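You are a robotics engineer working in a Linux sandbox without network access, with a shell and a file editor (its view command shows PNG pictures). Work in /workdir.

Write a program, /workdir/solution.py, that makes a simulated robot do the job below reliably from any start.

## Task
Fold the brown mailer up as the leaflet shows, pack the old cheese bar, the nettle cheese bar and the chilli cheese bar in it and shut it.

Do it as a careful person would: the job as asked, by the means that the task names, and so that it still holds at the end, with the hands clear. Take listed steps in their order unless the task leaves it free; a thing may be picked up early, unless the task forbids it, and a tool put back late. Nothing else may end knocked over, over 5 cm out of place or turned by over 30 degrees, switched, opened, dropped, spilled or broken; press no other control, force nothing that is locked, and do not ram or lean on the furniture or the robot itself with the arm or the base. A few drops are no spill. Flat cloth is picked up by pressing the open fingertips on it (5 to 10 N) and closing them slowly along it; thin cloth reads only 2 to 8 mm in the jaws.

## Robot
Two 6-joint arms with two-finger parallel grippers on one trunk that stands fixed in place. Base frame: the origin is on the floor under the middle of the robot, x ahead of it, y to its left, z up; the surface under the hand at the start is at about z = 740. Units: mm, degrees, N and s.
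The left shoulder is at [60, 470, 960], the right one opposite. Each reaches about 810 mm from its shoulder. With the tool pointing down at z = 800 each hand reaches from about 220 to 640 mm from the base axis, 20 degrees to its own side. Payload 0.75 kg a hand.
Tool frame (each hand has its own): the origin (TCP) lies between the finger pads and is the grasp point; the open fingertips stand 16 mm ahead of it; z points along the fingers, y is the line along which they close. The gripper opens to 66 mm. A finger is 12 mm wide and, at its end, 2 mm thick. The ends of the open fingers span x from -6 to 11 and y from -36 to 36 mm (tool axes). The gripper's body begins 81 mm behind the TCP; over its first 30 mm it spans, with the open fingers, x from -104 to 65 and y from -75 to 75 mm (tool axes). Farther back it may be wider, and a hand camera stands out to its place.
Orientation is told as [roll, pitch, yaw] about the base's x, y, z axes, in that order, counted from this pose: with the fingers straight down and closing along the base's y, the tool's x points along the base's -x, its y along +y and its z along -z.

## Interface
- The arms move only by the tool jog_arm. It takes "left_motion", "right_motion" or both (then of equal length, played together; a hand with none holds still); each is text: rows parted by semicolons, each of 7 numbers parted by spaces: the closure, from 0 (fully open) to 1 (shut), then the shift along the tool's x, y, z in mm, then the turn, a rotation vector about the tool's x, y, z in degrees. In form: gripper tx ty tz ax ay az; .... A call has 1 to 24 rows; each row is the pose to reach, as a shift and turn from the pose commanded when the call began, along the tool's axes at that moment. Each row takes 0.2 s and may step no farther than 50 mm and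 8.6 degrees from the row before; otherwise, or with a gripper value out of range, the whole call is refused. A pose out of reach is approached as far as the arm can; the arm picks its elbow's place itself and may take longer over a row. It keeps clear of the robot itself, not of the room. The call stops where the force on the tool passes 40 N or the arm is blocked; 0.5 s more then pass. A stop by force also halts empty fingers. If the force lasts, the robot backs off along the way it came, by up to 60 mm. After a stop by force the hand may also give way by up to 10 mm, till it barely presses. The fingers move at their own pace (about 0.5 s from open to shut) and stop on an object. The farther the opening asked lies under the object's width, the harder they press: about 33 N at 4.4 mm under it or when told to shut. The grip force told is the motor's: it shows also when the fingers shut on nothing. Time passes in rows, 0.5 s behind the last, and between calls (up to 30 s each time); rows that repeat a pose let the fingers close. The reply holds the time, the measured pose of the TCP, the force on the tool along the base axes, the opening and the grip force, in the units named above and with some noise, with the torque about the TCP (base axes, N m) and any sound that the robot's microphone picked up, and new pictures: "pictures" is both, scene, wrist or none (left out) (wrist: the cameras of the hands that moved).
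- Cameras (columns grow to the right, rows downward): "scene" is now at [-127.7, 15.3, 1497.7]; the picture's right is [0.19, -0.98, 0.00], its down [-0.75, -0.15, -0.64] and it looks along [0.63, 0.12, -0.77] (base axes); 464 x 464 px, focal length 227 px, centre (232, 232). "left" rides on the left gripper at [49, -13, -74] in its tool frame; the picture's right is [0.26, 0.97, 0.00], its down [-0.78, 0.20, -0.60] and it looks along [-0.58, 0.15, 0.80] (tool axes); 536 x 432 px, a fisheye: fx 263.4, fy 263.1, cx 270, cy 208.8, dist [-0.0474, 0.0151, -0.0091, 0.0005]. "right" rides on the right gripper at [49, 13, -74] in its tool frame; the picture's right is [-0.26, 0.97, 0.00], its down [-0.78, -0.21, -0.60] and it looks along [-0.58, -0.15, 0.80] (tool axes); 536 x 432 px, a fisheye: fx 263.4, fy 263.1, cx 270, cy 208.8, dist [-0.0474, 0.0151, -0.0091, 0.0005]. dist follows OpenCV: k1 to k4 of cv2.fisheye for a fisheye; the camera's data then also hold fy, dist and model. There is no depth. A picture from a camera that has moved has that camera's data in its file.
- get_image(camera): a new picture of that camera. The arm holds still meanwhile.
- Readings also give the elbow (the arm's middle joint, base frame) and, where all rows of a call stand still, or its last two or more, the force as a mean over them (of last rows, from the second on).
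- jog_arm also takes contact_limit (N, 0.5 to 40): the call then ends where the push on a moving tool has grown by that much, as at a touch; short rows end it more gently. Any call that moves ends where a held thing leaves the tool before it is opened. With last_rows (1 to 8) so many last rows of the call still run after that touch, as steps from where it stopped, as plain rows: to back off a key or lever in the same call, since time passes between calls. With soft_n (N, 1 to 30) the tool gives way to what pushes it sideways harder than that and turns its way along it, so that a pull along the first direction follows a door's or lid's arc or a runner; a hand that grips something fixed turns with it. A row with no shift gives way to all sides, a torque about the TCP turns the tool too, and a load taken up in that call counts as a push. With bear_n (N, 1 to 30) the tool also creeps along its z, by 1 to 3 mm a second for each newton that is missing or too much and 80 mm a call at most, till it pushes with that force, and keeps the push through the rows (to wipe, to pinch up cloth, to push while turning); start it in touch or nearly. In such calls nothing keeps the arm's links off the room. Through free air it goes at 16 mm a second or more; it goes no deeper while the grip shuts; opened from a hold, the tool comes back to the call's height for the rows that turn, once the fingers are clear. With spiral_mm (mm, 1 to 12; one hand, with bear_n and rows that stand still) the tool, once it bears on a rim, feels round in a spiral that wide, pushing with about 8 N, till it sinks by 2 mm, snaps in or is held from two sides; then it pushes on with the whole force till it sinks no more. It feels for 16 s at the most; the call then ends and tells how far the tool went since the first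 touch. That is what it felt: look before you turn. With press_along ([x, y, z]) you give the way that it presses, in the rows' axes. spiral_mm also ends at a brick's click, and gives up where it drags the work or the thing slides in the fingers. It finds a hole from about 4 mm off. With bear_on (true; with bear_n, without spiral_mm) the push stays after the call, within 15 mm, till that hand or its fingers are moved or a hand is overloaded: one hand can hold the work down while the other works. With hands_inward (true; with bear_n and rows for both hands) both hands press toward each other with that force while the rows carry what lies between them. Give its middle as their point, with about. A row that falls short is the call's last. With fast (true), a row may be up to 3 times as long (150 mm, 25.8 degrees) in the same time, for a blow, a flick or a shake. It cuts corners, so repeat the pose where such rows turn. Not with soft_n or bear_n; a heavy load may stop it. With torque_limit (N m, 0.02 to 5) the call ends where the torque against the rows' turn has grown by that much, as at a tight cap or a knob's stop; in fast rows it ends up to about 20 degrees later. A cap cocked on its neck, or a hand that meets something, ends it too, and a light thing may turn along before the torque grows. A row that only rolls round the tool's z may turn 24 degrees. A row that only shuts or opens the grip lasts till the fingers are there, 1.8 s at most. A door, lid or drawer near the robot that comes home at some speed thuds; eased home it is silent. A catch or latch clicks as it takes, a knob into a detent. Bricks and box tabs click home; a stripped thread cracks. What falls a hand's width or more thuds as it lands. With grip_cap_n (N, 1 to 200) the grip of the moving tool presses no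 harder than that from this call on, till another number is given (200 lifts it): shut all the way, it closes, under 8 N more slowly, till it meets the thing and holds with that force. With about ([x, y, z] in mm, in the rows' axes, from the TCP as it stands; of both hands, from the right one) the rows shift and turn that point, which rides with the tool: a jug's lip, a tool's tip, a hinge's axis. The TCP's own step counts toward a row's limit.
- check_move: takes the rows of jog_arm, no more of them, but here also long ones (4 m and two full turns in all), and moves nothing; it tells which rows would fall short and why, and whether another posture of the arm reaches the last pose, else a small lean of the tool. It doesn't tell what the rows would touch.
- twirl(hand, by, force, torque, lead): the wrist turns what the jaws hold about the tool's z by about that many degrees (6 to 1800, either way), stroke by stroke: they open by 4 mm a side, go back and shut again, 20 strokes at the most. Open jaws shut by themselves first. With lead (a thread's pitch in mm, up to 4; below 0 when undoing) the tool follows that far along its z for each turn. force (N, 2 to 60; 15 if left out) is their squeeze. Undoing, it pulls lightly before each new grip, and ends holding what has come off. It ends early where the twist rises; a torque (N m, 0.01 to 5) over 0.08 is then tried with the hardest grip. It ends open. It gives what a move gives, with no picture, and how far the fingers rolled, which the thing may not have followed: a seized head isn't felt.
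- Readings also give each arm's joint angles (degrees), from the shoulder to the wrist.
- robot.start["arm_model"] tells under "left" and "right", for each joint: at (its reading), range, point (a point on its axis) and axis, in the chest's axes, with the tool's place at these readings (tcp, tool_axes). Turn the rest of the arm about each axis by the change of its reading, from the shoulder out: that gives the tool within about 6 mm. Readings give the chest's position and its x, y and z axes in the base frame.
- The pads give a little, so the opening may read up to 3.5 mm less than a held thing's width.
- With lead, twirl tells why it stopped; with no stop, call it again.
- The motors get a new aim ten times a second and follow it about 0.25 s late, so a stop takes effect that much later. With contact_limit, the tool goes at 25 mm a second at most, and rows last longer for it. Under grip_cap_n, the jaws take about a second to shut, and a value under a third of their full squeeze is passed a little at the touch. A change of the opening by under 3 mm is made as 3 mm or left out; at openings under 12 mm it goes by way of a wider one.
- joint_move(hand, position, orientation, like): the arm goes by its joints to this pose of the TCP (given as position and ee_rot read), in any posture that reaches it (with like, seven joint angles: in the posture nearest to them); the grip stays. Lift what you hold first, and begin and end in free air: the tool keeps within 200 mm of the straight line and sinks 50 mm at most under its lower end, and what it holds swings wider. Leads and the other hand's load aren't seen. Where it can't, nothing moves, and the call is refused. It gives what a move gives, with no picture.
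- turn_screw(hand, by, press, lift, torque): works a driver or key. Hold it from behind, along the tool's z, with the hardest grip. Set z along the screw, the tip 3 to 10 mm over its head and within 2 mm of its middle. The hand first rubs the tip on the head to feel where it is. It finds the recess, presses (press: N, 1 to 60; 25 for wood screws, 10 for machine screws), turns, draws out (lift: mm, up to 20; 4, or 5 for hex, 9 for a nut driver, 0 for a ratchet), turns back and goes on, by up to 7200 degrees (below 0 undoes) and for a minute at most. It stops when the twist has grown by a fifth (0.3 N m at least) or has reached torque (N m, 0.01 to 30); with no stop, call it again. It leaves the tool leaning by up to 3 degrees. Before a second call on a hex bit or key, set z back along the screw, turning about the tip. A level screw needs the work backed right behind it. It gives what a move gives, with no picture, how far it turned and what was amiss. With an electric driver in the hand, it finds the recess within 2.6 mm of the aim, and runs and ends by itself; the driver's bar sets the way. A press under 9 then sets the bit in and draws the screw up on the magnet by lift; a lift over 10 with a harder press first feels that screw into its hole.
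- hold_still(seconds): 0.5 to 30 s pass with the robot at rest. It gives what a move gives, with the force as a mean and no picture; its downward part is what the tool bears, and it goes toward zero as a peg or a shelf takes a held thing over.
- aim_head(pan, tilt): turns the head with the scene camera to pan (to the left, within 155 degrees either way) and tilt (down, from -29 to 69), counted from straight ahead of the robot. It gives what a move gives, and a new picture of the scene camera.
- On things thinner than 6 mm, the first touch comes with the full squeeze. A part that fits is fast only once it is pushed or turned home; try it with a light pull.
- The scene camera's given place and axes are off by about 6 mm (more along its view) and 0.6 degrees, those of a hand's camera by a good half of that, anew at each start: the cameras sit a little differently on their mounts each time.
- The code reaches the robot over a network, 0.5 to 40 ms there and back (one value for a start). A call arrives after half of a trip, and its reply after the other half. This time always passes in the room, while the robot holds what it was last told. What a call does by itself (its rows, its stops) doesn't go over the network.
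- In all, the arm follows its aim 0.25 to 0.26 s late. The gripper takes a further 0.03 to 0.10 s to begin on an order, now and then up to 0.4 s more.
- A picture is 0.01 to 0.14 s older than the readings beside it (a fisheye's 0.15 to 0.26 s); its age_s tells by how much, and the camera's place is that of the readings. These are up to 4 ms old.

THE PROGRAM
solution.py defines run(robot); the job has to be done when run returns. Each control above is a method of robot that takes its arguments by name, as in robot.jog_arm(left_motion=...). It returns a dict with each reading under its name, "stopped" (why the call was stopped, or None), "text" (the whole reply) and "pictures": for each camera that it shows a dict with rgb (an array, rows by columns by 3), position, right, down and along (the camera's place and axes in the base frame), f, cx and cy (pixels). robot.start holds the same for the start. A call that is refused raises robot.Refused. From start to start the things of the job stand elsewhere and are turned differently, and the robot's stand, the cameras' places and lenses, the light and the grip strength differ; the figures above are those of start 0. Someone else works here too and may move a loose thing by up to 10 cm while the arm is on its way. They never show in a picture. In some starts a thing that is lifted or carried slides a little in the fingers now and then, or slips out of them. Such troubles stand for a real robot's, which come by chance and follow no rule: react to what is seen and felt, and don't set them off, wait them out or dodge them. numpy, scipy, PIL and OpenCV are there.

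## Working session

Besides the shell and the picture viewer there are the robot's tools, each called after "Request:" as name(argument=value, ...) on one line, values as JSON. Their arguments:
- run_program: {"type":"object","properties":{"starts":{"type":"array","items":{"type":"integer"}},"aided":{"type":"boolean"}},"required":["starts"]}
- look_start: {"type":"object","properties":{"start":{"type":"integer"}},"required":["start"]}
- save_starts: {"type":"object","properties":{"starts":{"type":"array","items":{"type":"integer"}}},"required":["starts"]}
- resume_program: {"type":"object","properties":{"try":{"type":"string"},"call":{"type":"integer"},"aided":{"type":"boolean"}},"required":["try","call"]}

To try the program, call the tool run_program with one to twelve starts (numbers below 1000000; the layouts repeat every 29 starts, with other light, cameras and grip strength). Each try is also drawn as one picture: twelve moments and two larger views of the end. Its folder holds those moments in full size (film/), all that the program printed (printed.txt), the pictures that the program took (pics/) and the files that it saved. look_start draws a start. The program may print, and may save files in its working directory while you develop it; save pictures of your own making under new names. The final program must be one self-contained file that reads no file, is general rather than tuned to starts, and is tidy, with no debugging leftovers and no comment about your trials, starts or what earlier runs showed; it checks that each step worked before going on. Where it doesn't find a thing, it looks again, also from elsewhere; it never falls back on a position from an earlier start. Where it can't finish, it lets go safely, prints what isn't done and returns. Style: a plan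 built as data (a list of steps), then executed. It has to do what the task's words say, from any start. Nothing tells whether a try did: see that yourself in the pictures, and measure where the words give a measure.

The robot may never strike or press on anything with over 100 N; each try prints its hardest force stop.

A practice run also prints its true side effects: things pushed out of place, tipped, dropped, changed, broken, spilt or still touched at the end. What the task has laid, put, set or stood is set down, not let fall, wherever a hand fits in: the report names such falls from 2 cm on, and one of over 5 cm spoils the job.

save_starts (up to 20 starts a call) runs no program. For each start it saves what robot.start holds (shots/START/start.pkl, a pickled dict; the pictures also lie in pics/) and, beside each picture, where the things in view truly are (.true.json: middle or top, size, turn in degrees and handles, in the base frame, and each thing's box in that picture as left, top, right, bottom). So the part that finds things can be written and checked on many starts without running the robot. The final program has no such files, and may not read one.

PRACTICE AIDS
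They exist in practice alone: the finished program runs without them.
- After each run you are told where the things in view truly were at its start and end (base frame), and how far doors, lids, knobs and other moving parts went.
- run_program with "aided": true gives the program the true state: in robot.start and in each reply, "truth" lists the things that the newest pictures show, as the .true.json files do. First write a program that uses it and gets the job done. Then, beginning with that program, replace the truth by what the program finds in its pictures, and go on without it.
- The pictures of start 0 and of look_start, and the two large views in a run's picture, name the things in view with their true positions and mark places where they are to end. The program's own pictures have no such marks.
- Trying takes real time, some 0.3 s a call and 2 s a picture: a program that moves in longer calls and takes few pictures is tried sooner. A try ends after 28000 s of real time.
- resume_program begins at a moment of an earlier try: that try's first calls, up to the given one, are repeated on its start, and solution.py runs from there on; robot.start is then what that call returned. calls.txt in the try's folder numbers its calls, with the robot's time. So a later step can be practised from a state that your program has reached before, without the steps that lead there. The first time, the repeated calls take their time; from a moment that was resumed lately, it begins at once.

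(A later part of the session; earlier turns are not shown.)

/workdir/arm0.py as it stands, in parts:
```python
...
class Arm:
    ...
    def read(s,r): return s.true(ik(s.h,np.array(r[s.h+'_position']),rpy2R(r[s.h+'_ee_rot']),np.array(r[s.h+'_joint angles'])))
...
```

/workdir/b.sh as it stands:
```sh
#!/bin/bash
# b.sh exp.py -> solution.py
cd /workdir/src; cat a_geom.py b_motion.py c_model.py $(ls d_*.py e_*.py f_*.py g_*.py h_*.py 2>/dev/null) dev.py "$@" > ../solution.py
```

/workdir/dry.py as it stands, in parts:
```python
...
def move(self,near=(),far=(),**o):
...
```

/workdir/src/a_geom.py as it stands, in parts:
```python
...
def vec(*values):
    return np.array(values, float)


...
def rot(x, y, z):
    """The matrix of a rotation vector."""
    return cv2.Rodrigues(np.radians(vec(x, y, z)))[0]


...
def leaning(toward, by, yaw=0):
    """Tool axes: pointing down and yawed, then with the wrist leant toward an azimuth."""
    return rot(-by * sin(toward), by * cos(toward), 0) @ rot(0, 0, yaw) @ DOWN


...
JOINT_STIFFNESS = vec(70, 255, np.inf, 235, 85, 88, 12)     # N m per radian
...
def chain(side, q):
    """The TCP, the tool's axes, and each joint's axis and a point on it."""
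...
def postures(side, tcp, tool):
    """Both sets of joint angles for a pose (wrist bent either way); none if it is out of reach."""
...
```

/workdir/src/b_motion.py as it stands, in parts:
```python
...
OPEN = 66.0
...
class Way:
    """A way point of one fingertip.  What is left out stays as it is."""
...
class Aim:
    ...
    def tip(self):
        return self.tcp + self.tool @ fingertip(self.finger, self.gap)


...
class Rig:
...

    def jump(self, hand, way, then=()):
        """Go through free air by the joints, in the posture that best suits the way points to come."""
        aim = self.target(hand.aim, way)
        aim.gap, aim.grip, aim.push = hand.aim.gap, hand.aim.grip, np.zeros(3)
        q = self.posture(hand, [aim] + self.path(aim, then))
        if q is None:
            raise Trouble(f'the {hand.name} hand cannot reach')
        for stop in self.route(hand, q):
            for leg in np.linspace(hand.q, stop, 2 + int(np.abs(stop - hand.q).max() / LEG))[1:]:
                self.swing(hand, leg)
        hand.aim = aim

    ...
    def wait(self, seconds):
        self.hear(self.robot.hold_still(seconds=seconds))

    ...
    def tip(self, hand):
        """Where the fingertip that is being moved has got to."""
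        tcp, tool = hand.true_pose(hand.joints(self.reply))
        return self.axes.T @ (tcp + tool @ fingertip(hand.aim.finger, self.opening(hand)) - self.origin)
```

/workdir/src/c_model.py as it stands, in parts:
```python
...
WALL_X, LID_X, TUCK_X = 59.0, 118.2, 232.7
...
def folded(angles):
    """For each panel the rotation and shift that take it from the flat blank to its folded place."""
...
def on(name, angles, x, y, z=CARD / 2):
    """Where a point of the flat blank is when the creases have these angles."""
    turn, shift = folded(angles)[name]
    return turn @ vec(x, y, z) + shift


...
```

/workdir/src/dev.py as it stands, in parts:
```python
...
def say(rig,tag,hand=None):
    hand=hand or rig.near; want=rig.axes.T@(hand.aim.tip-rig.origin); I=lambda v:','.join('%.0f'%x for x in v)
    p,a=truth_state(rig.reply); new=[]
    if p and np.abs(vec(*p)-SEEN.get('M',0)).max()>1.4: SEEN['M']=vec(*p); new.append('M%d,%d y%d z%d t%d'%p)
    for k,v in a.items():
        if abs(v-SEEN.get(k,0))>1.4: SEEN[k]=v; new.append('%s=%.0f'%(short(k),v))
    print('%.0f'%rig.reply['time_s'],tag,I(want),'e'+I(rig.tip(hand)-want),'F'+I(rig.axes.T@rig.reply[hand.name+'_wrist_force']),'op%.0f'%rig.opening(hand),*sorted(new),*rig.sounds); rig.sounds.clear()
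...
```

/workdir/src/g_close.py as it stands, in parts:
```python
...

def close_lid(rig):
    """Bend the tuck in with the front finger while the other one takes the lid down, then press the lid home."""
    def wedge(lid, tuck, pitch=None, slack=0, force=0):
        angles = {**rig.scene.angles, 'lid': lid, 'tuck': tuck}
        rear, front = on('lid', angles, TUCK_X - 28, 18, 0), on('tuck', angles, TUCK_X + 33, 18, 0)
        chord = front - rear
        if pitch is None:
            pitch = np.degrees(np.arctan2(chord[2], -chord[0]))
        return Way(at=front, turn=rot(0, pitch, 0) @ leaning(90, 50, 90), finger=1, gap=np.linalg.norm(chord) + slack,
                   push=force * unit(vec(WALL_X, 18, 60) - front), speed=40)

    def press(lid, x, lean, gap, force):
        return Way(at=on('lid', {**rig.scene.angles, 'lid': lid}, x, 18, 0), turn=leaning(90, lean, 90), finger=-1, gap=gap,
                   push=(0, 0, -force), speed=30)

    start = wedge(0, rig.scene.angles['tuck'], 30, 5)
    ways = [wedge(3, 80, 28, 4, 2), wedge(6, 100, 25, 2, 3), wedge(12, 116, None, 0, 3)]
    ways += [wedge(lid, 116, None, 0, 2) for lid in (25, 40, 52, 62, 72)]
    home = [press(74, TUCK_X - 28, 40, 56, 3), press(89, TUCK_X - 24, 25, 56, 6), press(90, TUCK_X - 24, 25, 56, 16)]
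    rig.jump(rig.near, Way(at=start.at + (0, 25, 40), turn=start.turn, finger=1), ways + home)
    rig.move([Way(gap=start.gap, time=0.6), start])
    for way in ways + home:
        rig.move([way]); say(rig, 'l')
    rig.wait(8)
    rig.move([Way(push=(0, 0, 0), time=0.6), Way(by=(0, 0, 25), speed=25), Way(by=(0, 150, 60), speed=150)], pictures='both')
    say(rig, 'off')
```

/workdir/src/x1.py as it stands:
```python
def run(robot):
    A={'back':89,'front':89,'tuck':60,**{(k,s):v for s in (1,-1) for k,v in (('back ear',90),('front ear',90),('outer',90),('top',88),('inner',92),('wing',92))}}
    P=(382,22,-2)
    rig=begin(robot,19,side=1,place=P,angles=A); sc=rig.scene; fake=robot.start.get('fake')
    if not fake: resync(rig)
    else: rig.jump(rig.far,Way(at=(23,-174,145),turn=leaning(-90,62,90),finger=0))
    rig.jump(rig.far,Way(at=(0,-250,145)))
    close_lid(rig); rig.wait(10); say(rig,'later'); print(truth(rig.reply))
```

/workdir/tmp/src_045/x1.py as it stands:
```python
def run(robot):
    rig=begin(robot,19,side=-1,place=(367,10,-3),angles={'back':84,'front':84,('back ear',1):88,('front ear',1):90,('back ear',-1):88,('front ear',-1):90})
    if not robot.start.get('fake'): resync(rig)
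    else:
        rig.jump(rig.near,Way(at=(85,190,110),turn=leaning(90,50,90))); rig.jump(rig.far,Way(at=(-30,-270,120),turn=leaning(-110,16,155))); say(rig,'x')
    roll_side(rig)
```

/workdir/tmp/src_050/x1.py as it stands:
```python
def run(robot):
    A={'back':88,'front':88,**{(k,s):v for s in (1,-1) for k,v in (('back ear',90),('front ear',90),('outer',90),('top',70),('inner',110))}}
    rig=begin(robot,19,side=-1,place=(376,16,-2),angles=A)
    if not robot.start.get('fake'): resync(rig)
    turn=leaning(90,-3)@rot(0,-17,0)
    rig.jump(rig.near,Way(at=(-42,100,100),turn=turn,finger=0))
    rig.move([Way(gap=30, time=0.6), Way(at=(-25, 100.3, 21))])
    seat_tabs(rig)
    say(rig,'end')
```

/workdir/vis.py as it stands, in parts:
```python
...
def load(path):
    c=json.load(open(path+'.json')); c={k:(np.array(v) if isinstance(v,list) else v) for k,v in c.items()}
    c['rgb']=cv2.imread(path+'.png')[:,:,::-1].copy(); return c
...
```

View /workdir/runs/064_start19/film.png

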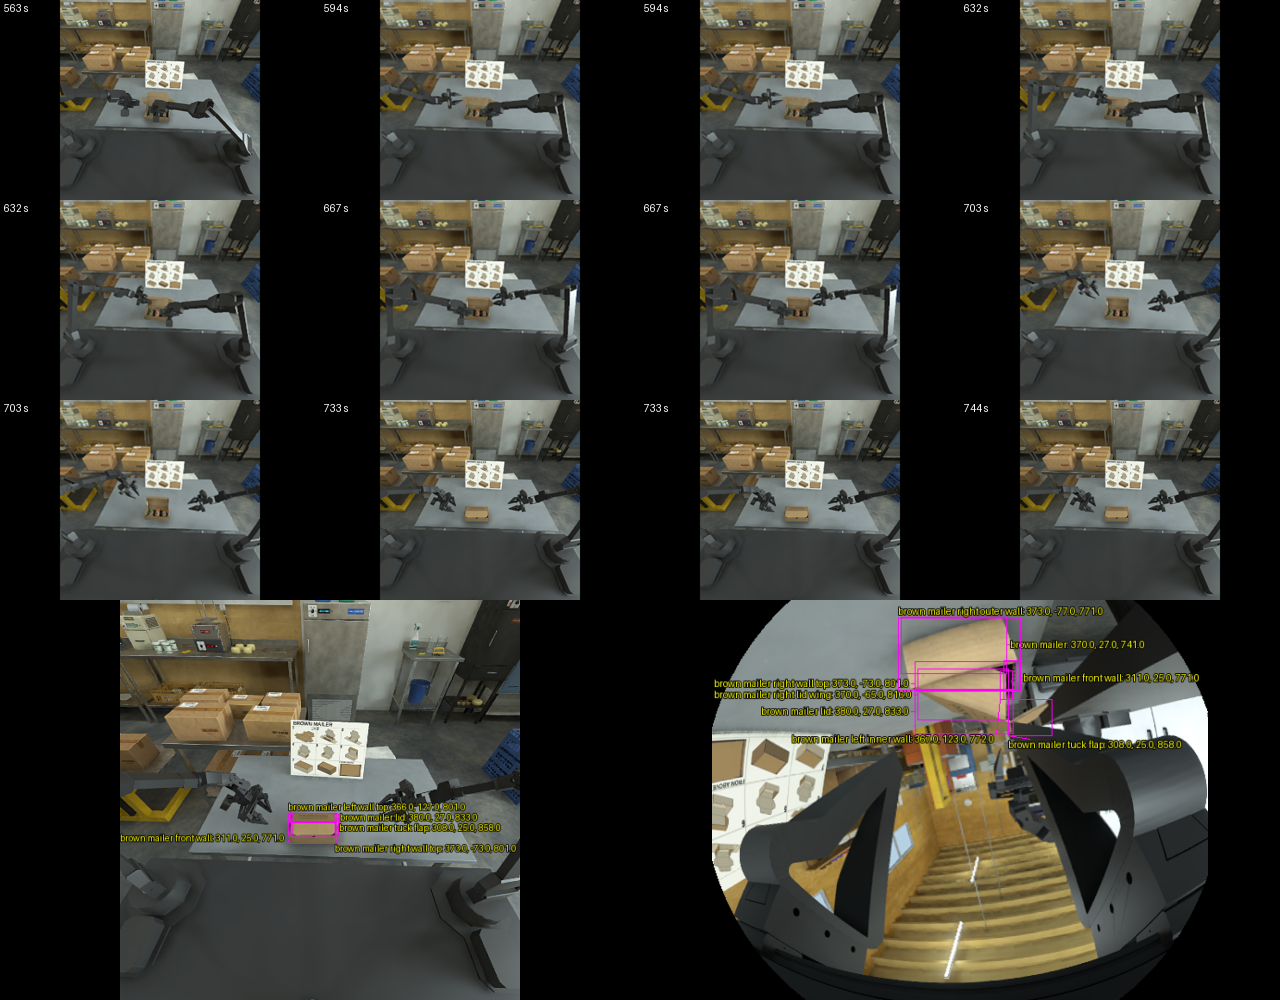

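```bash
cd /workdir; sed -n '/^def curl/,/^def /p' runs/059_start19/solution.py; sed -n '/^def overbend_tuck/,/^def /p' runs/059_start19/solution.py;  cat runs/059_start19/printed.txt | head -8 | cut -c1-150; grep -n "joint_move\|hold_still" runs/063_start19/calls.txt | tail -5 | cut -c1-200; tail -3 runs/063_start19/calls.txt | cut -c1-200
```

```text
def curl(rig, flap, spot, turn, angles, lid):
    """Way points that take a flap round its crease with the front finger, the other one backing the lid."""
    ways = []
    for angle in angles:
        state = {**rig.scene.angles, 'lid': np.interp(angle, (60, 110), (lid, 0)), flap: angle}
        at = on(flap, state, *spot, -1)
        axes, shift = folded(state)['lid']
        behind = (at - shift) @ axes[:, 2] / (turn[:, 1] @ axes[:, 2])
        gap = np.clip(behind + np.interp(angle, (90, 120), (12, 0)), 0, OPEN) if angle > 60 else 50
        ways.append(Way(at=at + np.interp(angle, (0, 90), (3, 0)) * vec(1, 0, 0), turn=turn, finger=1, gap=gap, speed=50))
    return ways


def overbend_tuck(rig, over):
def overbend_tuck(rig, over):
    turn = leaning(90, 35, 90)
    ways = curl(rig, 'tuck', (TUCK_X + 36, 20), turn, np.linspace(70, over, 6), 3)
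    rig.jump(rig.near, Way(at=ways[0].at + (0, 30, 45), turn=turn, finger=1), ways)
    rig.move([Way(gap=ways[0].gap, time=0.6)] + ways)
    say(rig, 'over')
    rig.wait(8)
    rig.move(ways[-2:0:-1] + [Way(by=(0, 30, 50))])
    say(rig, 'off')


def hold_front(rig):
579 clamp 62,66,195 e-0,-1,1 F-4,2,1 op2 Lbe=90 Li=91 Lo=90 Lt=88 M379,21 y-2 z741 t0 Ro=90 Rt=87 b=89
583 bent 24,66,165 e-2,-1,0 F-5,2,4 op2 Lfe=90 M390,20 y-3 z744 t3 b=91 f=89 l=9 t=102
591 off 18,129,198 e-0,-1,2 F7,-3,-5 op36 M389,22 y-2 z741 t0 l=1 t=57
608 w 60,129,119 e1,-0,-0 F9,-3,-3 op50 Lw=3 M389,23 y-2 z744 t2 Ri=92 f=88
609 w 48,128,118 e3,1,1 F9,-2,-3 op50 Lw=8 l=4
610 w 36,123,118 e7,5,1 F10,0,-4 op50 Lw=14 l=6
611 w 27,115,117 e9,8,1 F11,1,-3 op50 Lw=22 M389,23 y-2 z746 t4
612 w 22,105,117 e12,11,1 F10,2,-4 op50 Lw=26 f=89 l=8
271:271 648.0 s joint_move
272:272 649.3 s joint_move
273:273 650.5 s joint_move
274:274 651.7 s joint_move
285:285 680.8 s hold_still
285 680.8 s hold_still
286 683.8 s jog_arm
287 687.1 s jog_arm
```

```bash
cd /workdir; python3 - <<'E'
import re
s=open('src/g_close.py').read()
i=s.index('def close_lid')
s=s[:i]+'''def close_lid(rig, over=150):
    """Bend the tuck in with the front finger while the other one takes the lid down, then press the lid home."""
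    def wedge(lid, tuck, reach):
        angles = {**rig.scene.angles, 'lid': lid, 'tuck': tuck}
        turn = rot(0, -0.3 * lid, 0) @ leaning(90, 35, 90)
        front = on('tuck', angles, TUCK_X + reach, 20, -0.5)
        axes, shift = folded(angles)['lid']
        gap = (front - shift) @ axes[:, 2] / (turn[:, 1] @ axes[:, 2]) + np.interp(tuck, (85, 115), (12, 0))
        return Way(at=front + (np.interp(tuck, (0, 90), (3, 0)), 0, 0), turn=turn, finger=1, gap=min(gap, OPEN), speed=45)

    def press(lid, x, gap, force):
        return Way(at=on('lid', {**rig.scene.angles, 'lid': lid}, x, 20, 0), turn=rot(0, -8, 0) @ leaning(90, 30, 90), finger=-1,
                   gap=gap, push=(0, 0, -force), speed=30)

    bend = [wedge(np.interp(tuck, (60, 110), (3, 0)), tuck, 36) for tuck in np.linspace(70, over, 5)]
    carry = [wedge(lid, 120, 32) for lid in (4, 20, 35, 50, 60, 69)]
    home = [press(71, TUCK_X - 42, OPEN, 2), press(89, TUCK_X - 36, OPEN, 5), press(90, TUCK_X - 36, OPEN, 16)]
    rig.jump(rig.near, Way(at=bend[0].at + (0, 30, 45), turn=bend[0].turn, finger=1), bend + carry + home)
    rig.move([Way(gap=bend[0].gap, time=0.6)] + bend)
    say(rig, 'over')
    for way in carry + home:
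        rig.move([way]); say(rig, 'l')
    rig.wait(8)
    say(rig, 'pressed')
    rig.move([Way(push=(0, 0, 0), time=0.6), Way(by=(0, 0, 25), speed=25), Way(by=(0, 150, 60), speed=150)], pictures='both')
    say(rig, 'off')
'''
open('src/g_close.py','w').write(s)
E
./b.sh x1.py; python3 dry.py
```

```text
   over       t=15 #72 l.f+/t:-13 | l reach505 q4[32,36] q5[51,62] q6[101,106]
   l          t=16 #74 l.f+/t:-13 l.f-/t:-7 l.f-/l:-7 | l reach494 q4[35,36] q5[50,50] q6[102,102]
   l          t=17 #76 l.f-/t:-12 | l reach480 q4[35,36] q5[40,47] q6[99,102]
   l          t=19 #78 l.f-/t:-13 l.rail/t:8 l.motor/t:8 | l reach448 q4[36,38] q5[30,37] q6[95,98]
   l          t=20 #80 l.rail/t:-3 l.motor/t:8 | l reach421 q4[39,43] q5[20,28] q6[88,94]
   l          t=21 #82 l.rail/t:-8 | l reach400 q4[46,52] q5[15,18] q6[79,86]
   l          t=22 #83 l.rail/t:4 l.rail/Lw:9 | l reach389 q4[58,67] q5[10,12] q6[62,72]
   l          t=23 #85 l.rail/t:-1 l.rail/Lw:3 | l reach411 q4[34,47] q5[15,26] q6[84,102]
   l          t=25 #88 l.rail/Lw:-5 l.rail/t:4 | l reach409 q4[35,39] q5[22,25] q6[98,102]
   l          t=25 #89 l.rail/Lw:-3 | l reach402 q4[39,39] q5[22,22] q6[97,98]
   pressed    t=33 #89  | 
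   off        t=37 #96 l.rail/Lw:-3 l.rail/t:7 | l reach404 q4[34,39] q5[22,35] q6[84,103]
   later      t=47 #96  | 
```

```bash
cd /workdir; for v in "20 0.3" "25 0.15" "50 0.3" "55 0.2" "60 0.3"; do set -- $v; sed -i "s/turn = rot(0, -[0-9.]* \* lid, 0) @ leaning(90, [0-9]*, 90)/turn = rot(0, -$2 * lid, 0) @ leaning(90, $1, 90)/" src/g_close.py; ./b.sh x1.py; echo $v; python3 dry.py | sed 's/.*|//' | sed -n '1p;4p;6p;7p;8p'; done
```

```text
20 0.3
 l reach543 q4[15,16] q5[64,75] q6[120,122]
 l reach485 q4[7,11] q5[42,50] q6[124,127]
 l reach437 q4[-5,-0] q5[28,31] q6[134,138]
 l reach424 q4[-12,-8] q5[23,25] q6[141,144]
 l reach417 q4[4,34] q5[22,26] q6[102,130]
25 0.15
 l reach531 q4[20,22] q5[59,70] q6[115,117]
 l reach481 q4[20,20] q5[43,49] q6[116,116]
 l reach443 q4[19,19] q5[32,35] q6[116,116]
 l reach436 q4[19,19] q5[28,30] q6[115,116]
 l reach428 q4[22,34] q5[26,28] q6[102,112]
50 0.3
 l reach472 q4[54,62] q5[47,55] q6[76,86]
 l reach419 q4[72,80] q5[32,37] q6[51,62]
 l reach376 q4[100,108] q5[27,28] q6[19,28]
 l reach367 q4[113,118] q5[27,28] q6[7,13]
 l reach411 q4[34,103] q5[19,26] q6[25,102]
55 0.2
 l reach463 q4[62,71] q5[48,55] q6[67,79]
 l reach416 q4[80,87] q5[38,41] q6[46,55]
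 l reach382 q4[99,104] q5[36,36] q6[25,30]
 l reach377 q4[107,109] q5[36,36] q6[17,21]
 l reach411 q4[34,99] q5[22,29] q6[31,102]
60 0.3
 l reach454 q4[70,79] q5[50,55] q6[59,71]
 l reach407 q4[91,98] q5[41,43] q6[32,42]
 l reach369 q4[112,117] q5[41,41] q6[7,13]
 l reach363 q4[120,122] q5[41,42] q6[-1,3]
 l reach411 q4[34,116] q5[21,34] q6[9,102]
```

```bash
cd /workdir; sed -i "s/turn = rot(0, -[0-9.]* \* lid, 0) @ leaning(90, [0-9]*, 90)/turn = rot(0, -0.2 * lid, 0) @ leaning(90, 25, 90)/; s/rot(0, -8, 0) @ leaning(90, 30, 90)/rot(0, -8, 0) @ leaning(90, 25, 90)/" src/g_close.py; ./b.sh x1.py; python3 dry.py | sed 's/.*|//'
```

```text
 l reach530 q4[20,22] q5[59,70] q6[115,117]
 l reach518 q4[21,21] q5[58,58] q6[115,116]
 l reach506 q4[20,21] q5[49,56] q6[116,116]
 l reach478 q4[18,19] q5[41,47] q6[116,117]
 l reach454 q4[17,18] q5[33,39] q6[117,118]
 l reach436 q4[16,16] q5[28,32] q6[118,118]
 l reach427 q4[14,15] q5[24,26] q6[119,119]
 l reach424 q4[17,20] q5[26,29] q6[117,118]
 l reach422 q4[20,22] q5[25,29] q6[115,116]
 l reach415 q4[22,22] q5[25,25] q6[115,115]
 
 l reach417 q4[20,28] q5[25,36] q6[96,118]
 
```

Request:
resume_program(try="runs/063_start19", call=287, aided=true)

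```text
start 19: the program ran to its end; ended at 743 s after 28 calls; force stops 0; side effects: none; picture: runs/065_start19/film.png
truly, at the start (base frame, mm): brown mailer middle [370.0, 39.0, 741.0], turned -95.0 degrees; old cheese bar middle [411.0, 369.0, 749.0], turned -141.0 degrees; brown mailer inside top [374.0, 39.0, 743.0], turned -95.0 degrees; nettle cheese bar middle [654.0, 180.0, 749.0], turned -92.0 degrees; chilli cheese bar middle [436.0, -393.0, 749.0], turned 121.0 degrees; brown mailer left inner wall middle [387.0, 236.0, 741.0], turned to 0.0 degrees (shut 90.0, open 0.0); brown mailer left wall top middle [384.0, 204.0, 741.0], turned to 0.0 degrees (shut 90.0, open 0.0); brown mailer left outer wall middle [382.0, 172.0, 741.0], turned to -0.0 degrees (shut 90.0, open 0.0); brown mailer left back ear middle [468.0, 157.0, 741.0], turned to 0.0 degrees (shut 90.0, open 0.0); brown mailer left front ear middle [294.0, 172.0, 741.0], turned to -0.0 degrees (shut 90.0, open 0.0); brown mailer right wall top middle [356.0, -126.0, 741.0], turned to 0.0 degrees (shut 90.0, open 0.0); brown mailer right inner wall middle [353.0, -158.0, 741.0], turned to 0.0 degrees (shut 90.0, open 0.0); brown mailer right outer wall middle [359.0, -93.0, 741.0], turned to -0.0 degrees (shut 90.0, open 0.0); brown mailer right front ear middle [272.0, -79.0, 741.0], turned to -0.0 degrees (shut 90.0, open 0.0); brown mailer left lid wing middle [556.0, 137.0, 741.0], turned to 0.0 degrees (shut 90.0, open 0.0); brown mailer right back ear middle [446.0, -94.0, 741.0], turned to 0.0 degrees (shut 90.0, open 0.0)
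truly, at the end (base frame, mm): brown mailer middle [375.0, 26.0, 741.0], turned -91.0 degrees; nettle cheese bar middle [385.0, 85.0, 752.0], turned -4.0 degrees; chilli cheese bar middle [375.0, 27.0, 752.0], turned -1.0 degrees; brown mailer left lid wing middle [374.0, 117.0, 816.0], turned to 92.9 degrees (shut 90.0, open 0.0); brown mailer left wall top middle [377.0, 127.0, 801.0], turned to 87.2 degrees (shut 90.0, open 0.0); brown mailer left outer wall middle [377.0, 130.0, 771.0], turned to 89.5 degrees (shut 90.0, open 0.0); brown mailer tuck flap middle [316.0, 28.0, 854.0], turned to 64.5 degrees (shut 90.0, open 0.0); brown mailer right wall top middle [372.0, -74.0, 801.0], turned to 86.0 degrees (shut 90.0, open 0.0); brown mailer right lid wing middle [370.0, -65.0, 816.0], turned to 91.1 degrees (shut 90.0, open 0.0); brown mailer lid middle [385.0, 26.0, 834.0], turned to 53.7 degrees (shut 90.0, open 0.0); brown mailer right outer wall middle [372.0, -77.0, 771.0], turned to 89.5 degrees (shut 90.0, open 0.0); brown mailer front wall middle [316.0, 28.0, 771.0], turned to 90.9 degrees (shut 90.0, open 0.0); brown mailer back wall middle [433.0, 25.0, 771.0], turned to 91.2 degrees (shut 90.0, open 0.0)
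truly, parts that move: brown mailer left inner wall turns from 90 (shut) to 0 (open) degrees: 0 at the start, 0 to 92.1 on the way, 92.1 at the end; brown mailer left wall top turns from 90 (shut) to 0 (open) degrees: 0 at the start, 0 to 87.2 on the way, 87.2 at the end; brown mailer left outer wall turns from 90 (shut) to 0 (open) degrees: -0 at the start, -0 to 89.5 on the way, 89.5 at the end; brown mailer left back ear turns from 90 (shut) to 0 (open) degrees: 0 at the start, 0 to 0 on the way, 0 at the end; brown mailer left front ear turns from 90 (shut) to 0 (open) degrees: -0 at the start, -0 to 89.5 on the way, 89.5 at the end; brown mailer right wall top turns from 90 (shut) to 0 (open) degrees: 0 at the start, 0 to 86 on the way, 86 at the end; brown mailer right inner wall turns from 90 (shut) to 0 (open) degrees: 0 at the start, 0 to 93.3 on the way, 93.3 at the end; brown mailer right outer wall turns from 90 (shut) to 0 (open) degrees: -0 at the start, -0 to 89.5 on the way, 89.5 at the end
709 over 42,20,145 e2,-4,8 F-8,7,6 op20 Lfe=90 Li=92 Lo=90 Lt=87 Lw=93 M382,22 y-2 z742 t0 Rt=86 Rw=91 b=90 f=89 t=143
711 l 26,20,159 e-0,-2,1 F9,-7,1 op31 l=2 t=117
712 l 0,20,146 e2,-2,7 F8,-8,2 op32 b=91 l=14 t=112
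714 l -20,20,128 e3,-2,8 F6,-5,2 op33 l=28 t=116
715 l -34,20,105 e3,-3,9 F5,-6,4 op38 l=41 t=119
716 l -41,20,88 e-0,-4,7 F1,-2,7 op45 l=51 t=117
718 l -44,20,72 e1,-3,7 F0,-0,7 op52 l=58 t=118
719 l -8,20,87 e2,1,2 F5,-6,-0 op66 M374,25 y-1 z741 t0 l=63 t=88
720 l -18,20,65 e4,2,2 F2,1,10 op66 l=85 t=59
721 l -18,20,64 e4,2,1 F5,-2,20 op66 f=91 t=51
730 pressed -18,20,64 e4,2,0 F6,-3,18 op66 l=87 t=44
733 off -18,170,149 e1,2,2 F6,-5,-3 op66 Ro=90 l=54 t=64
743 later -18,170,149 e-1,2,3 F4,-3,-1 op66
M375,26 y-1 z741 t0 Lfe=90 Li=92 Lo=90 Lt=87 Lw=93 Ro=90 Rt=86 Rw=91 b=91 f=91 l=54 t=64
```

```bash
cd /workdir; python3 - <<'E'
s=open('src/b_motion.py').read()
s=s.replace('''    def jump(self, hand, way, then=()):''','''    def insist(self, most=10):
        """Push harder where the near fingertip is held back from its aim, up to a force."""
        hand = self.near
        for _ in range(3):
            miss = self.axes.T @ (hand.aim.tip - self.origin) - self.tip(hand)
            if np.linalg.norm(miss) < 1.5:
                break
            push = hand.aim.push + 0.9 * np.linalg.solve(compliance(hand.side, hand.q), self.axes @ miss)
            self.move([Way(push=self.axes.T @ push * min(1, most / np.linalg.norm(push)), time=0.4)])

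    def jump(self, hand, way, then=()):''')
open('src/b_motion.py','w').write(s)
s=open('src/a_geom.py').read()
s=s.rstrip('\n')+'''


def compliance(side, q):
    """How far the fingertips give for each newton along each axis."""
    tcp, tool, axes, points = chain(side, q)
    levers = np.cross(axes, tcp + 16 * tool[:, 2] - points)
    return levers.T @ (levers / JOINT_STIFFNESS[:, None]) / 1000


'''
open('src/a_geom.py','w').write(s)
s=open('src/g_close.py').read()
s=s.replace('''    say(rig, 'over')
    for way in carry + home:
        rig.move([way]); say(rig, 'l')
''','''    rig.insist(6)
    say(rig, 'over')
    for way in carry:
        rig.move([way]); rig.insist(); say(rig, 'l'); print(rig.near.aim.push)
    for way in home:
        rig.move([way]); say(rig, 'l')
''').replace("(4, 20, 35, 50, 60, 69)","(4, 25, 45, 60, 70)").replace("press(71, TUCK_X - 42, OPEN, 2)","press(74, TUCK_X - 42, OPEN, 4)")
open('src/g_close.py','w').write(s)
E
./b.sh x1.py; python3 dry.py | sed 's/.*|//' | tail -5; python3 - <<'E'
exec(open('/workdir/solution.py').read())
print(compliance(1,postures(1,vec(340,40,830),leaning(90,25,90))[0]))
E
```

```text
 l reach415 q4[22,22] q5[25,25] q6[115,115]
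 
 l reach417 q4[20,28] q5[25,36] q6[96,118]
 

[[ 3.4  1.3  0.6]
 [ 1.3  1.8 -0.7]
 [ 0.6 -0.7  1.5]]
```

Request:
resume_program(try="runs/063_start19", call=287, aided=true)

```text
start 19: the program ran to its end; ended at 758 s after 44 calls; force stops 0; side effects: none; picture: runs/066_start19/film.png
truly, at the start (base frame, mm): brown mailer middle [370.0, 39.0, 741.0], turned -95.0 degrees; old cheese bar middle [411.0, 369.0, 749.0], turned -141.0 degrees; brown mailer inside top [374.0, 39.0, 743.0], turned -95.0 degrees; nettle cheese bar middle [654.0, 180.0, 749.0], turned -92.0 degrees; chilli cheese bar middle [436.0, -393.0, 749.0], turned 121.0 degrees; brown mailer left inner wall middle [387.0, 236.0, 741.0], turned to 0.0 degrees (shut 90.0, open 0.0); brown mailer left wall top middle [384.0, 204.0, 741.0], turned to 0.0 degrees (shut 90.0, open 0.0); brown mailer left outer wall middle [382.0, 172.0, 741.0], turned to -0.0 degrees (shut 90.0, open 0.0); brown mailer left back ear middle [468.0, 157.0, 741.0], turned to 0.0 degrees (shut 90.0, open 0.0); brown mailer left front ear middle [294.0, 172.0, 741.0], turned to -0.0 degrees (shut 90.0, open 0.0); brown mailer right wall top middle [356.0, -126.0, 741.0], turned to 0.0 degrees (shut 90.0, open 0.0); brown mailer right inner wall middle [353.0, -158.0, 741.0], turned to 0.0 degrees (shut 90.0, open 0.0); brown mailer right outer wall middle [359.0, -93.0, 741.0], turned to -0.0 degrees (shut 90.0, open 0.0); brown mailer right front ear middle [272.0, -79.0, 741.0], turned to -0.0 degrees (shut 90.0, open 0.0); brown mailer left lid wing middle [556.0, 137.0, 741.0], turned to 0.0 degrees (shut 90.0, open 0.0); brown mailer right back ear middle [446.0, -94.0, 741.0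], turned to 0.0 degrees (shut 90.0, open 0.0)
truly, at the end (base frame, mm): brown mailer middle [372.0, 30.0, 741.0], turned -89.0 degrees; brown mailer inside top [376.0, 30.0, 743.0], turned -89.0 degrees; brown mailer left wall top middle [371.0, 130.0, 801.0], turned to 87.2 degrees (shut 90.0, open 0.0); brown mailer left outer wall middle [371.0, 133.0, 771.0], turned to 89.5 degrees (shut 90.0, open 0.0); brown mailer left lid wing middle [371.0, 121.0, 777.0], turned to 92.9 degrees (shut 90.0, open 0.0); brown mailer left inner wall middle [371.0, 126.0, 772.0], turned to 92.1 degrees (shut 90.0, open 0.0); brown mailer right wall top middle [374.0, -70.0, 801.0], turned to 86.0 degrees (shut 90.0, open 0.0); brown mailer lid middle [373.0, 30.0, 798.0], turned to 91.0 degrees (shut 90.0, open 0.0); brown mailer right outer wall middle [374.0, -74.0, 771.0], turned to 89.5 degrees (shut 90.0, open 0.0); brown mailer right inner wall middle [374.0, -67.0, 772.0], turned to 93.3 degrees (shut 90.0, open 0.0); brown mailer right front ear middle [341.0, -71.0, 770.0], turned to 89.5 degrees (shut 90.0, open 0.0); brown mailer right lid wing middle [374.0, -62.0, 776.0], turned to 91.1 degrees (shut 90.0, open 0.0); brown mailer front wall middle [313.0, 29.0, 771.0], turned to 89.1 degrees (shut 90.0, open 0.0); brown mailer tuck flap middle [316.0, 29.0, 770.0], turned to 88.6 degrees (shut 90.0, open 0.0); brown mailer back wall middle [431.0, 31.0, 771.0], turned to 91.3 degrees (shut 90.0, open 0.0)
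truly, parts that move: brown mailer left inner wall turns from 90 (shut) to 0 (open) degrees: 0 at the start, 0 to 92.1 on the way, 92.1 at the end; brown mailer left wall top turns from 90 (shut) to 0 (open) degrees: 0 at the start, 0 to 87.2 on the way, 87.2 at the end; brown mailer left outer wall turns from 90 (shut) to 0 (open) degrees: -0 at the start, -0 to 89.5 on the way, 89.5 at the end; brown mailer left back ear turns from 90 (shut) to 0 (open) degrees: 0 at the start, 0 to 0 on the way, 0 at the end; brown mailer left front ear turns from 90 (shut) to 0 (open) degrees: -0 at the start, -0 to 89.5 on the way, 89.5 at the end; brown mailer right wall top turns from 90 (shut) to 0 (open) degrees: 0 at the start, 0 to 86 on the way, 86 at the end; brown mailer right inner wall turns from 90 (shut) to 0 (open) degrees: 0 at the start, 0 to 93.3 on the way, 93.3 at the end; brown mailer right outer wall turns from 90 (shut) to 0 (open) degrees: -0 at the start, -0 to 89.5 on the way, 89.5 at the end
712 over 42,20,145 e-1,-3,1 F-2,-1,4 op22 Lfe=90 Li=92 Lo=90 Lt=87 Lw=93 M382,22 y-2 z741 t0 Rt=86 Rw=91 b=89 f=89 t=148
716 l 26,20,159 e1,-0,1 F4,-2,-2 op30 M382,25 y-1 z741 t0 l=2 t=119
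[ 1.6 -3.   1.8]
721 l -7,20,141 e-1,-2,6 F3,-1,7 op31 b=91 l=21 t=113
[ 1.4 -3.2 -9.4]
726 l -30,20,113 e-2,-0,-2 F3,-6,0 op36 M380,26 y-1 z741 t0 l=43 t=123
[ 1.6 -0.4 -3.3]
729 l -41,20,88 e1,0,-0 F3,-3,5 op44 M382,26 y-2 z741 t0 l=56
[ 0.1  0.5 -4.2]
733 l -44,20,70 e-1,-0,-3 F-5,3,2 op53 M386,26 y-2 z741 t0 l=71 t=115
[ 3.1 -1.3 -3.8]
734 l -9,20,83 e2,4,-2 F6,-6,-2 op66 M373,30 y1 z742 t0 t=103
735 l -18,20,65 e5,4,-1 F4,-1,6 op66 l=87 t=92
736 l -18,20,64 e3,5,-4 F6,-3,17 op66 Rfe=90 l=91 t=89
744 pressed -18,20,64 e3,5,-4 F5,-3,17 op66
748 off -18,170,149 e1,-1,2 F6,-4,-2 op66 Ri=93 Ro=90
758 later -18,170,149 e-1,0,2 F3,-2,-3 op66
M372,30 y1 z741 t0 Lfe=90 Li=92 Lo=90 Lt=87 Lw=93 Rfe=90 Ri=93 Ro=90 Rt=86 Rw=91 f=89 l=91
```

```bash
cd /workdir
cp -r src tmp/src_066; cat vis.py vfit.py mont.py; ls shots/3 shots/3/pics
```

```text
import numpy as np, cv2, json
from kin import *
def load(path):
    c=json.load(open(path+'.json')); c={k:(np.array(v) if isinstance(v,list) else v) for k,v in c.items()}
    c['rgb']=cv2.imread(path+'.png')[:,:,::-1].copy(); return c
def camR(c):
    R=np.column_stack([c['right'],c['down'],c['along']]); u,s,vt=np.linalg.svd(R); return u@vt
def proj(c,P,R=None,t=None):
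    R=camR(c) if R is None else R; t=c['position'] if t is None else t
    q=(np.asarray(P)-t)@R
    if 'dist' in c:
        r=np.hypot(q[...,0],q[...,1])+1e-9; th=np.arctan2(r,q[...,2]); k=c['dist']; t2=th*th
        d=th*(1+t2*(k[0]+t2*(k[1]+t2*(k[2]+t2*k[3]))))/r
        return np.stack([c['cx']+c['f']*d*q[...,0],c['cy']+c['fy']*d*q[...,1]],-1)
    return np.stack([c['cx']+c['f']*q[...,0]/q[...,2],c['cy']+c['f']*q[...,1]/q[...,2]],-1)
def rays(c,uv):
    uv=np.asarray(uv,float)
    x=(uv[...,0]-c['cx'])/c['f']; y=(uv[...,1]-c['cy'])/c.get('fy',c['f'])
    if 'dist' in c:
        d=np.hypot(x,y)+1e-9; th=d.copy(); k=c['dist']
        for _ in range(8):
            t2=th*th; th=d/(1+t2*(k[0]+t2*(k[1]+t2*(k[2]+t2*k[3]))))
        return np.stack([np.sin(th)*x/d,np.sin(th)*y/d,np.cos(th)],-1)
    v=np.stack([x,y,np.ones_like(x)],-1); return v/np.linalg.norm(v,axis=-1,keepdims=True)
def rect(c,cen,yaw,R=None,t=None,s=2.,z=743,xr=(-140,300),yr=(-250,250)):
    X,Y=np.meshgrid(np.arange(xr[1],xr[0],-1/s),np.arange(yr[1],yr[0],-1/s),indexing='ij')
    P=np.stack([X,Y,0*X],-1)@rv([0,0,yaw]).T+[cen[0],cen[1],z]
    uv=proj(c,P,R,t).astype(np.float32)
    return cv2.remap(c['rgb'],uv[...,0],uv[...,1],cv2.INTER_CUBIC)
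from vis import *
import pickle
from scipy.optimize import least_squares
from scipy.ndimage import map_coordinates
np.set_printoptions(precision=2,suppress=True,linewidth=200)
def mount(h):
    s=1 if h=='left' else -1
    return np.array([48.6,-s*12.9,-73.9]),Rot.from_euler('ZYZ',[s*165.2,36.64,-90],degrees=True).as_matrix()
def fpts(o,m=(9.67,-.74,16.06,.17,.18,.5,-.34,.09)):
    x1,x2,z,e,ax,ay,dx,dy=m;P=[];T=[]
    for s in (1,-1):
        c1=np.array([x1,s*(o/2+e),z]);c2=np.array([x2,s*(o/2+e),z]);a=np.array([ax,s*ay,-1]);d=np.array([dx,s*dy,-1])
        for t in np.linspace(2.5,22,10): P.append(c1+a*t);T.append(a*s)
        for t in np.linspace(.25,.75,5): P.append(c2+(c1-c2)*t);T.append(unit(c1-c2)*s)
        for t in np.linspace(4,35,10): P.append(c2+d*t);T.append(-d*s)
    return np.array(P),np.array(T)
def fit_mount(h,pics):
    X=np.zeros(6);P,T=fpts(66);t0,R0_=mount(h)
    for rng in (12,6,3,2):
        obs=[]
        for c in pics:
            t=t0+X[:3];R=R0_@rv(X[3:]);uv=proj(c,P,R,t);tt=proj(c,P+T*.1,R,t)-uv;tt/=np.linalg.norm(tt,axis=1,keepdims=True);n=np.c_[tt[:,1],-tt[:,0]]
            lum=cv2.GaussianBlur(c['rgb'].astype(np.float32).mean(2),(0,0),.6);ss=np.arange(-rng,rng+.01,.25)
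            U=uv[:,None]+n[:,None]*ss[:,None];v=map_coordinates(lum,[U[...,1],U[...,0]],order=1)
            if np.mean(v[:,-1]-v[:,0])<0: n=-n;v=v[:,::-1];U=U[:,::-1]
            g=np.gradient(v,axis=1);j=g.argmax(1);ok=(v[:,-1]-v[:,0]>35)&(j>0)&(j<len(ss)-1)
            obs.append((ok,U[np.arange(len(P)),j],n))
        def res(x):
            uv=proj(pics[0],P,R0_@rv(x[3:]),t0+x[:3])
            return np.r_[np.concatenate([((uv-U)*n).sum(1)[ok] for ok,U,n in obs])/np.sqrt(len(pics)),x/[3,3,3,.3,.3,.3]*.4]
        X=least_squares(res,X,loss='soft_l1',f_scale=.3).x
    return t0+X[:3],R0_@rv(X[3:]),X
HALF=[[(-119,13),(-119,99)],[(-117,104),(-115,130),(-101,156),(-67,156)],[(-58,167),(-54.6,225)],[(-53,227.7),(-44,227.7)],[(-19,227.7),(19,227.7)],[(44,227.7),(53,227.7)],[(54.6,225),(58,167)],[(67,156),(101,156),(115,130),(116.7,106)],
 [(127,108.5),(133,116.5),(141,124),(150,131),(160,137),(170,142),(209.5,142),(227,93)],[(236,87.5),(266,87.5),(273.5,86),(280,82),(284,75.5),(285.5,68),(285.5,0)],
 [(-42,95),(-21,95)][::-1],[(-42,99.7),(-21,99.7)],[(21,95),(42,95)][::-1],[(21,99.7),(42,99.7)]]
HALF[-4:]=[x[::-1] for x in HALF[-4:]]
OP=[];ON=[];OID=[];SEG=[]
for pl in HALF:
    for a,b in zip(pl[:-1],pl[1:]):
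        a=np.array(a,float);b=np.array(b,float);L=np.linalg.norm(b-a);t=(b-a)/L;n=np.array([-t[1],t[0]]);k=max(1,int(L/3));SEG.append((a,b))
        for s in (np.arange(k)+.5)/k*L:
            for sg in (1,-1): OP.append([*((a+t*s)*[1,sg]),3]);ON.append([*(n*[1,sg]),0]);OID.append(len(SEG)-1)
OP=np.array(OP);ON=np.array(ON);OID=np.array(OID)
def fmask(c,t,R,o):
    m=np.zeros(c['rgb'].shape[:2],np.uint8)
    for s in (1,-1):
        V=np.array([(10,0,16),(-1,0,16),(19,25,-34),(19,3,-34),(-18,25,-34),(-18,3,-34),(33,28,-48),(33,4,-48),(-27,28,-56),(-27,5,-56),(22,28,-72),(22,4,-72),(-24,4,-75),(-24,28,-75)],float)+[0,o/2,0];V[:,1]*=s
        for a in V:
            for b in V:
                for cc in V[:2]:
                    e=np.concatenate([np.linspace(a,b,6),np.linspace(b,cc,6),np.linspace(cc,a,6)]);cv2.fillPoly(m,[proj(c,e,R,t).round().astype(np.int32)],1)
    yy,xx=np.mgrid[:432,:536];m|=(np.hypot(xx-270,yy-208.8)>262)|(xx<3)|(yy<3)|(xx>532)|(yy>428)
    return cv2.dilate(m,np.ones((9,9)))
def fit_flat(c,R,t,mask,P=OP,rngs=(22,12,6,3,2)):
    """R,t: camera in blank frame"""
    im=c['rgb'].astype(np.float32);ch=cv2.GaussianBlur(im[...,0]-im[...,2],(0,0),0.7)
    for rng in rngs:
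        uv=proj(c,P,R,t);tt=proj(c,P+np.cross(ON,[0,0,.1]),R,t)-uv;n=np.c_[tt[:,1],-tt[:,0]];n/=np.linalg.norm(n,axis=1,keepdims=True);n*=np.sign(((proj(c,P+ON*.1,R,t)-uv)*n).sum(1))[:,None]
        ss=np.arange(-rng,rng+.01,.25);U=uv[:,None]+n[:,None]*ss[:,None];v=map_coordinates(ch,[U[...,1],U[...,0]],order=1)
        g=-np.gradient(v,axis=1)*4*(map_coordinates(mask,[U[...,1],U[...,0]],order=0,cval=1)==0);k=g.argmax(1);i=np.arange(len(P))
        ok=(g[i,k]>7)&(k>0)&(k<len(ss)-1)&(map_coordinates(mask,[uv[:,1],uv[:,0]],order=0,cval=1)==0)&(np.linalg.norm(P-t,axis=1)<420)
        if rng>6: ok&=OID<len(SEG)-4
        U=U[i,k][ok];nn=n[ok];PP=P[ok]
        res=lambda x:np.r_[((proj(c,PP,rv(x[:3])@R,t+x[3:])-U)*nn).sum(1),x[:3]*.1,x[3:]*.03]
        s=least_squares(res,np.zeros(6),loss='cauchy',f_scale=max(.4,rng/6));R=rv(s.x[:3])@R;t=t+s.x[3:]
    return R,t,ok,U,nn,s
import sys,cv2,numpy as np
# usage: mont.py out cols scale files...
out=sys.argv[1]; cols=int(sys.argv[2]); sc=float(sys.argv[3]); ims=[]
for f in sys.argv[4:]:
    im=cv2.imread(f)
    if im.shape[1]==536: im=im[::-1,::-1]
    c=np.zeros((464,536,3),np.uint8); c[:min(464,im.shape[0]),:min(536,im.shape[1])]=im[:464,:536]
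    c=cv2.resize(c,None,fx=sc,fy=sc,interpolation=cv2.INTER_CUBIC if sc>1 else cv2.INTER_AREA)
    cv2.putText(c,f.split('/')[-1][:-4],(5,20),0,0.6,(0,255,255),2); ims.append(c)
while len(ims)%cols: ims.append(ims[0]*0)
cv2.imwrite(out,np.vstack([np.hstack(ims[i:i+cols]) for i in range(0,len(ims),cols)]))
shots/3:
pics
start.pkl

shots/3/pics:
000_left.json
000_left.png
000_left.true.json
000_right.json
000_right.png
000_right.true.json
000_scene.json
000_scene.png
000_scene.true.json
```

```bash
cd /workdir; cat t_cal3.py; cat caldata.py; python3 - <<'E'
import pickle,cv2,numpy as np
T=[]
for s in range(0,29):
    r=pickle.load(open(f'shots/{s}/start.pkl','rb')); im=r['pictures']['scene']['rgb'][100:340,72:392,::-1].copy(); cv2.putText(im,str(s),(2,14),0,.5,(0,255,255)); T.append(cv2.resize(im,(256,192),interpolation=cv2.INTER_AREA))
T.append(T[0]*0)
cv2.imwrite('tmp/a.png',np.vstack([np.hstack(T[i:i+6]) for i in range(0,30,6)]))
E
```

```text
from t_cal2 import *
names=['bt0','bt1','bt2','br0','br1','br2']+[f'off{k}' for k in range(6)]+['tt0','tt1','tt2','tr0','tr1']
C={}
for (st,h),(D,mt,mR,B,o) in out.items():
    D=[d for d in D if d['sd']<.8];A,b=system(h,D,mt,mR,B,o,names);pri=np.array([3,3,3,.7,.7,.7,1,1,1,3,3,5,1,1,1,.3,.3])
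    x=fit(A,b,pri,range(len(D)));E=np.array([b[i]-A[i][0]@x for i in range(len(D))]);print(st,h,np.sqrt((E**2).mean(0)),x)
    t0,Rm=mount(h)
    C.setdefault(st,{})[h]=[round(float(v),3) for v in np.r_[x,mt-t0,np.degrees(Rot.from_matrix(Rm.T@mR).as_rotvec())]]
open('caldata.py','w').write('CAL='+repr(C)+'\n')
CAL={0: {'left': [4.4, 2.643, 2.583, -0.138, 0.531, 0.221, -0.452, -0.331, 0.334, 1.763, 0.679, -0.225, -0.948, 0.254, 0.249, 0.119, 0.012, -0.875, 0.319, 6.774, -0.062, -0.026, -0.319], 'right': [-0.889, 0.668, 3.574, -0.301, 0.269, 0.252, 0.514, 0.008, 0.061, -1.721, -1.622, 1.266, -0.775, 0.254, -0.487, 0.071, 0.003, 3.469, 2.195, -1.043, 0.025, -0.082, 0.269]}, 19: {'left': [-1.367, -0.338, 2.196, -0.058, 0.414, 0.055, -0.112, 0.173, -0.43, 0.436, -0.444, 5.434, -0.72, 0.261, -0.512, 0.133, 0.18, 0.148, -1.1, -1.126, 0.008, 0.157, -0.114], 'right': [8.313, -1.715, 2.891, -0.13, 1.053, -0.004, -0.009, -0.804, -0.114, 0.097, 2.141, -0.525, -0.991, 0.021, 0.122, -0.025, -0.344, -1.521, 2.411, -4.498, -0.034, -0.108, 0.086]}}
for _s in CAL.values():
    for _v in _s.values(): _v[2]-=3
np.set_printoptions(suppress=True)
```

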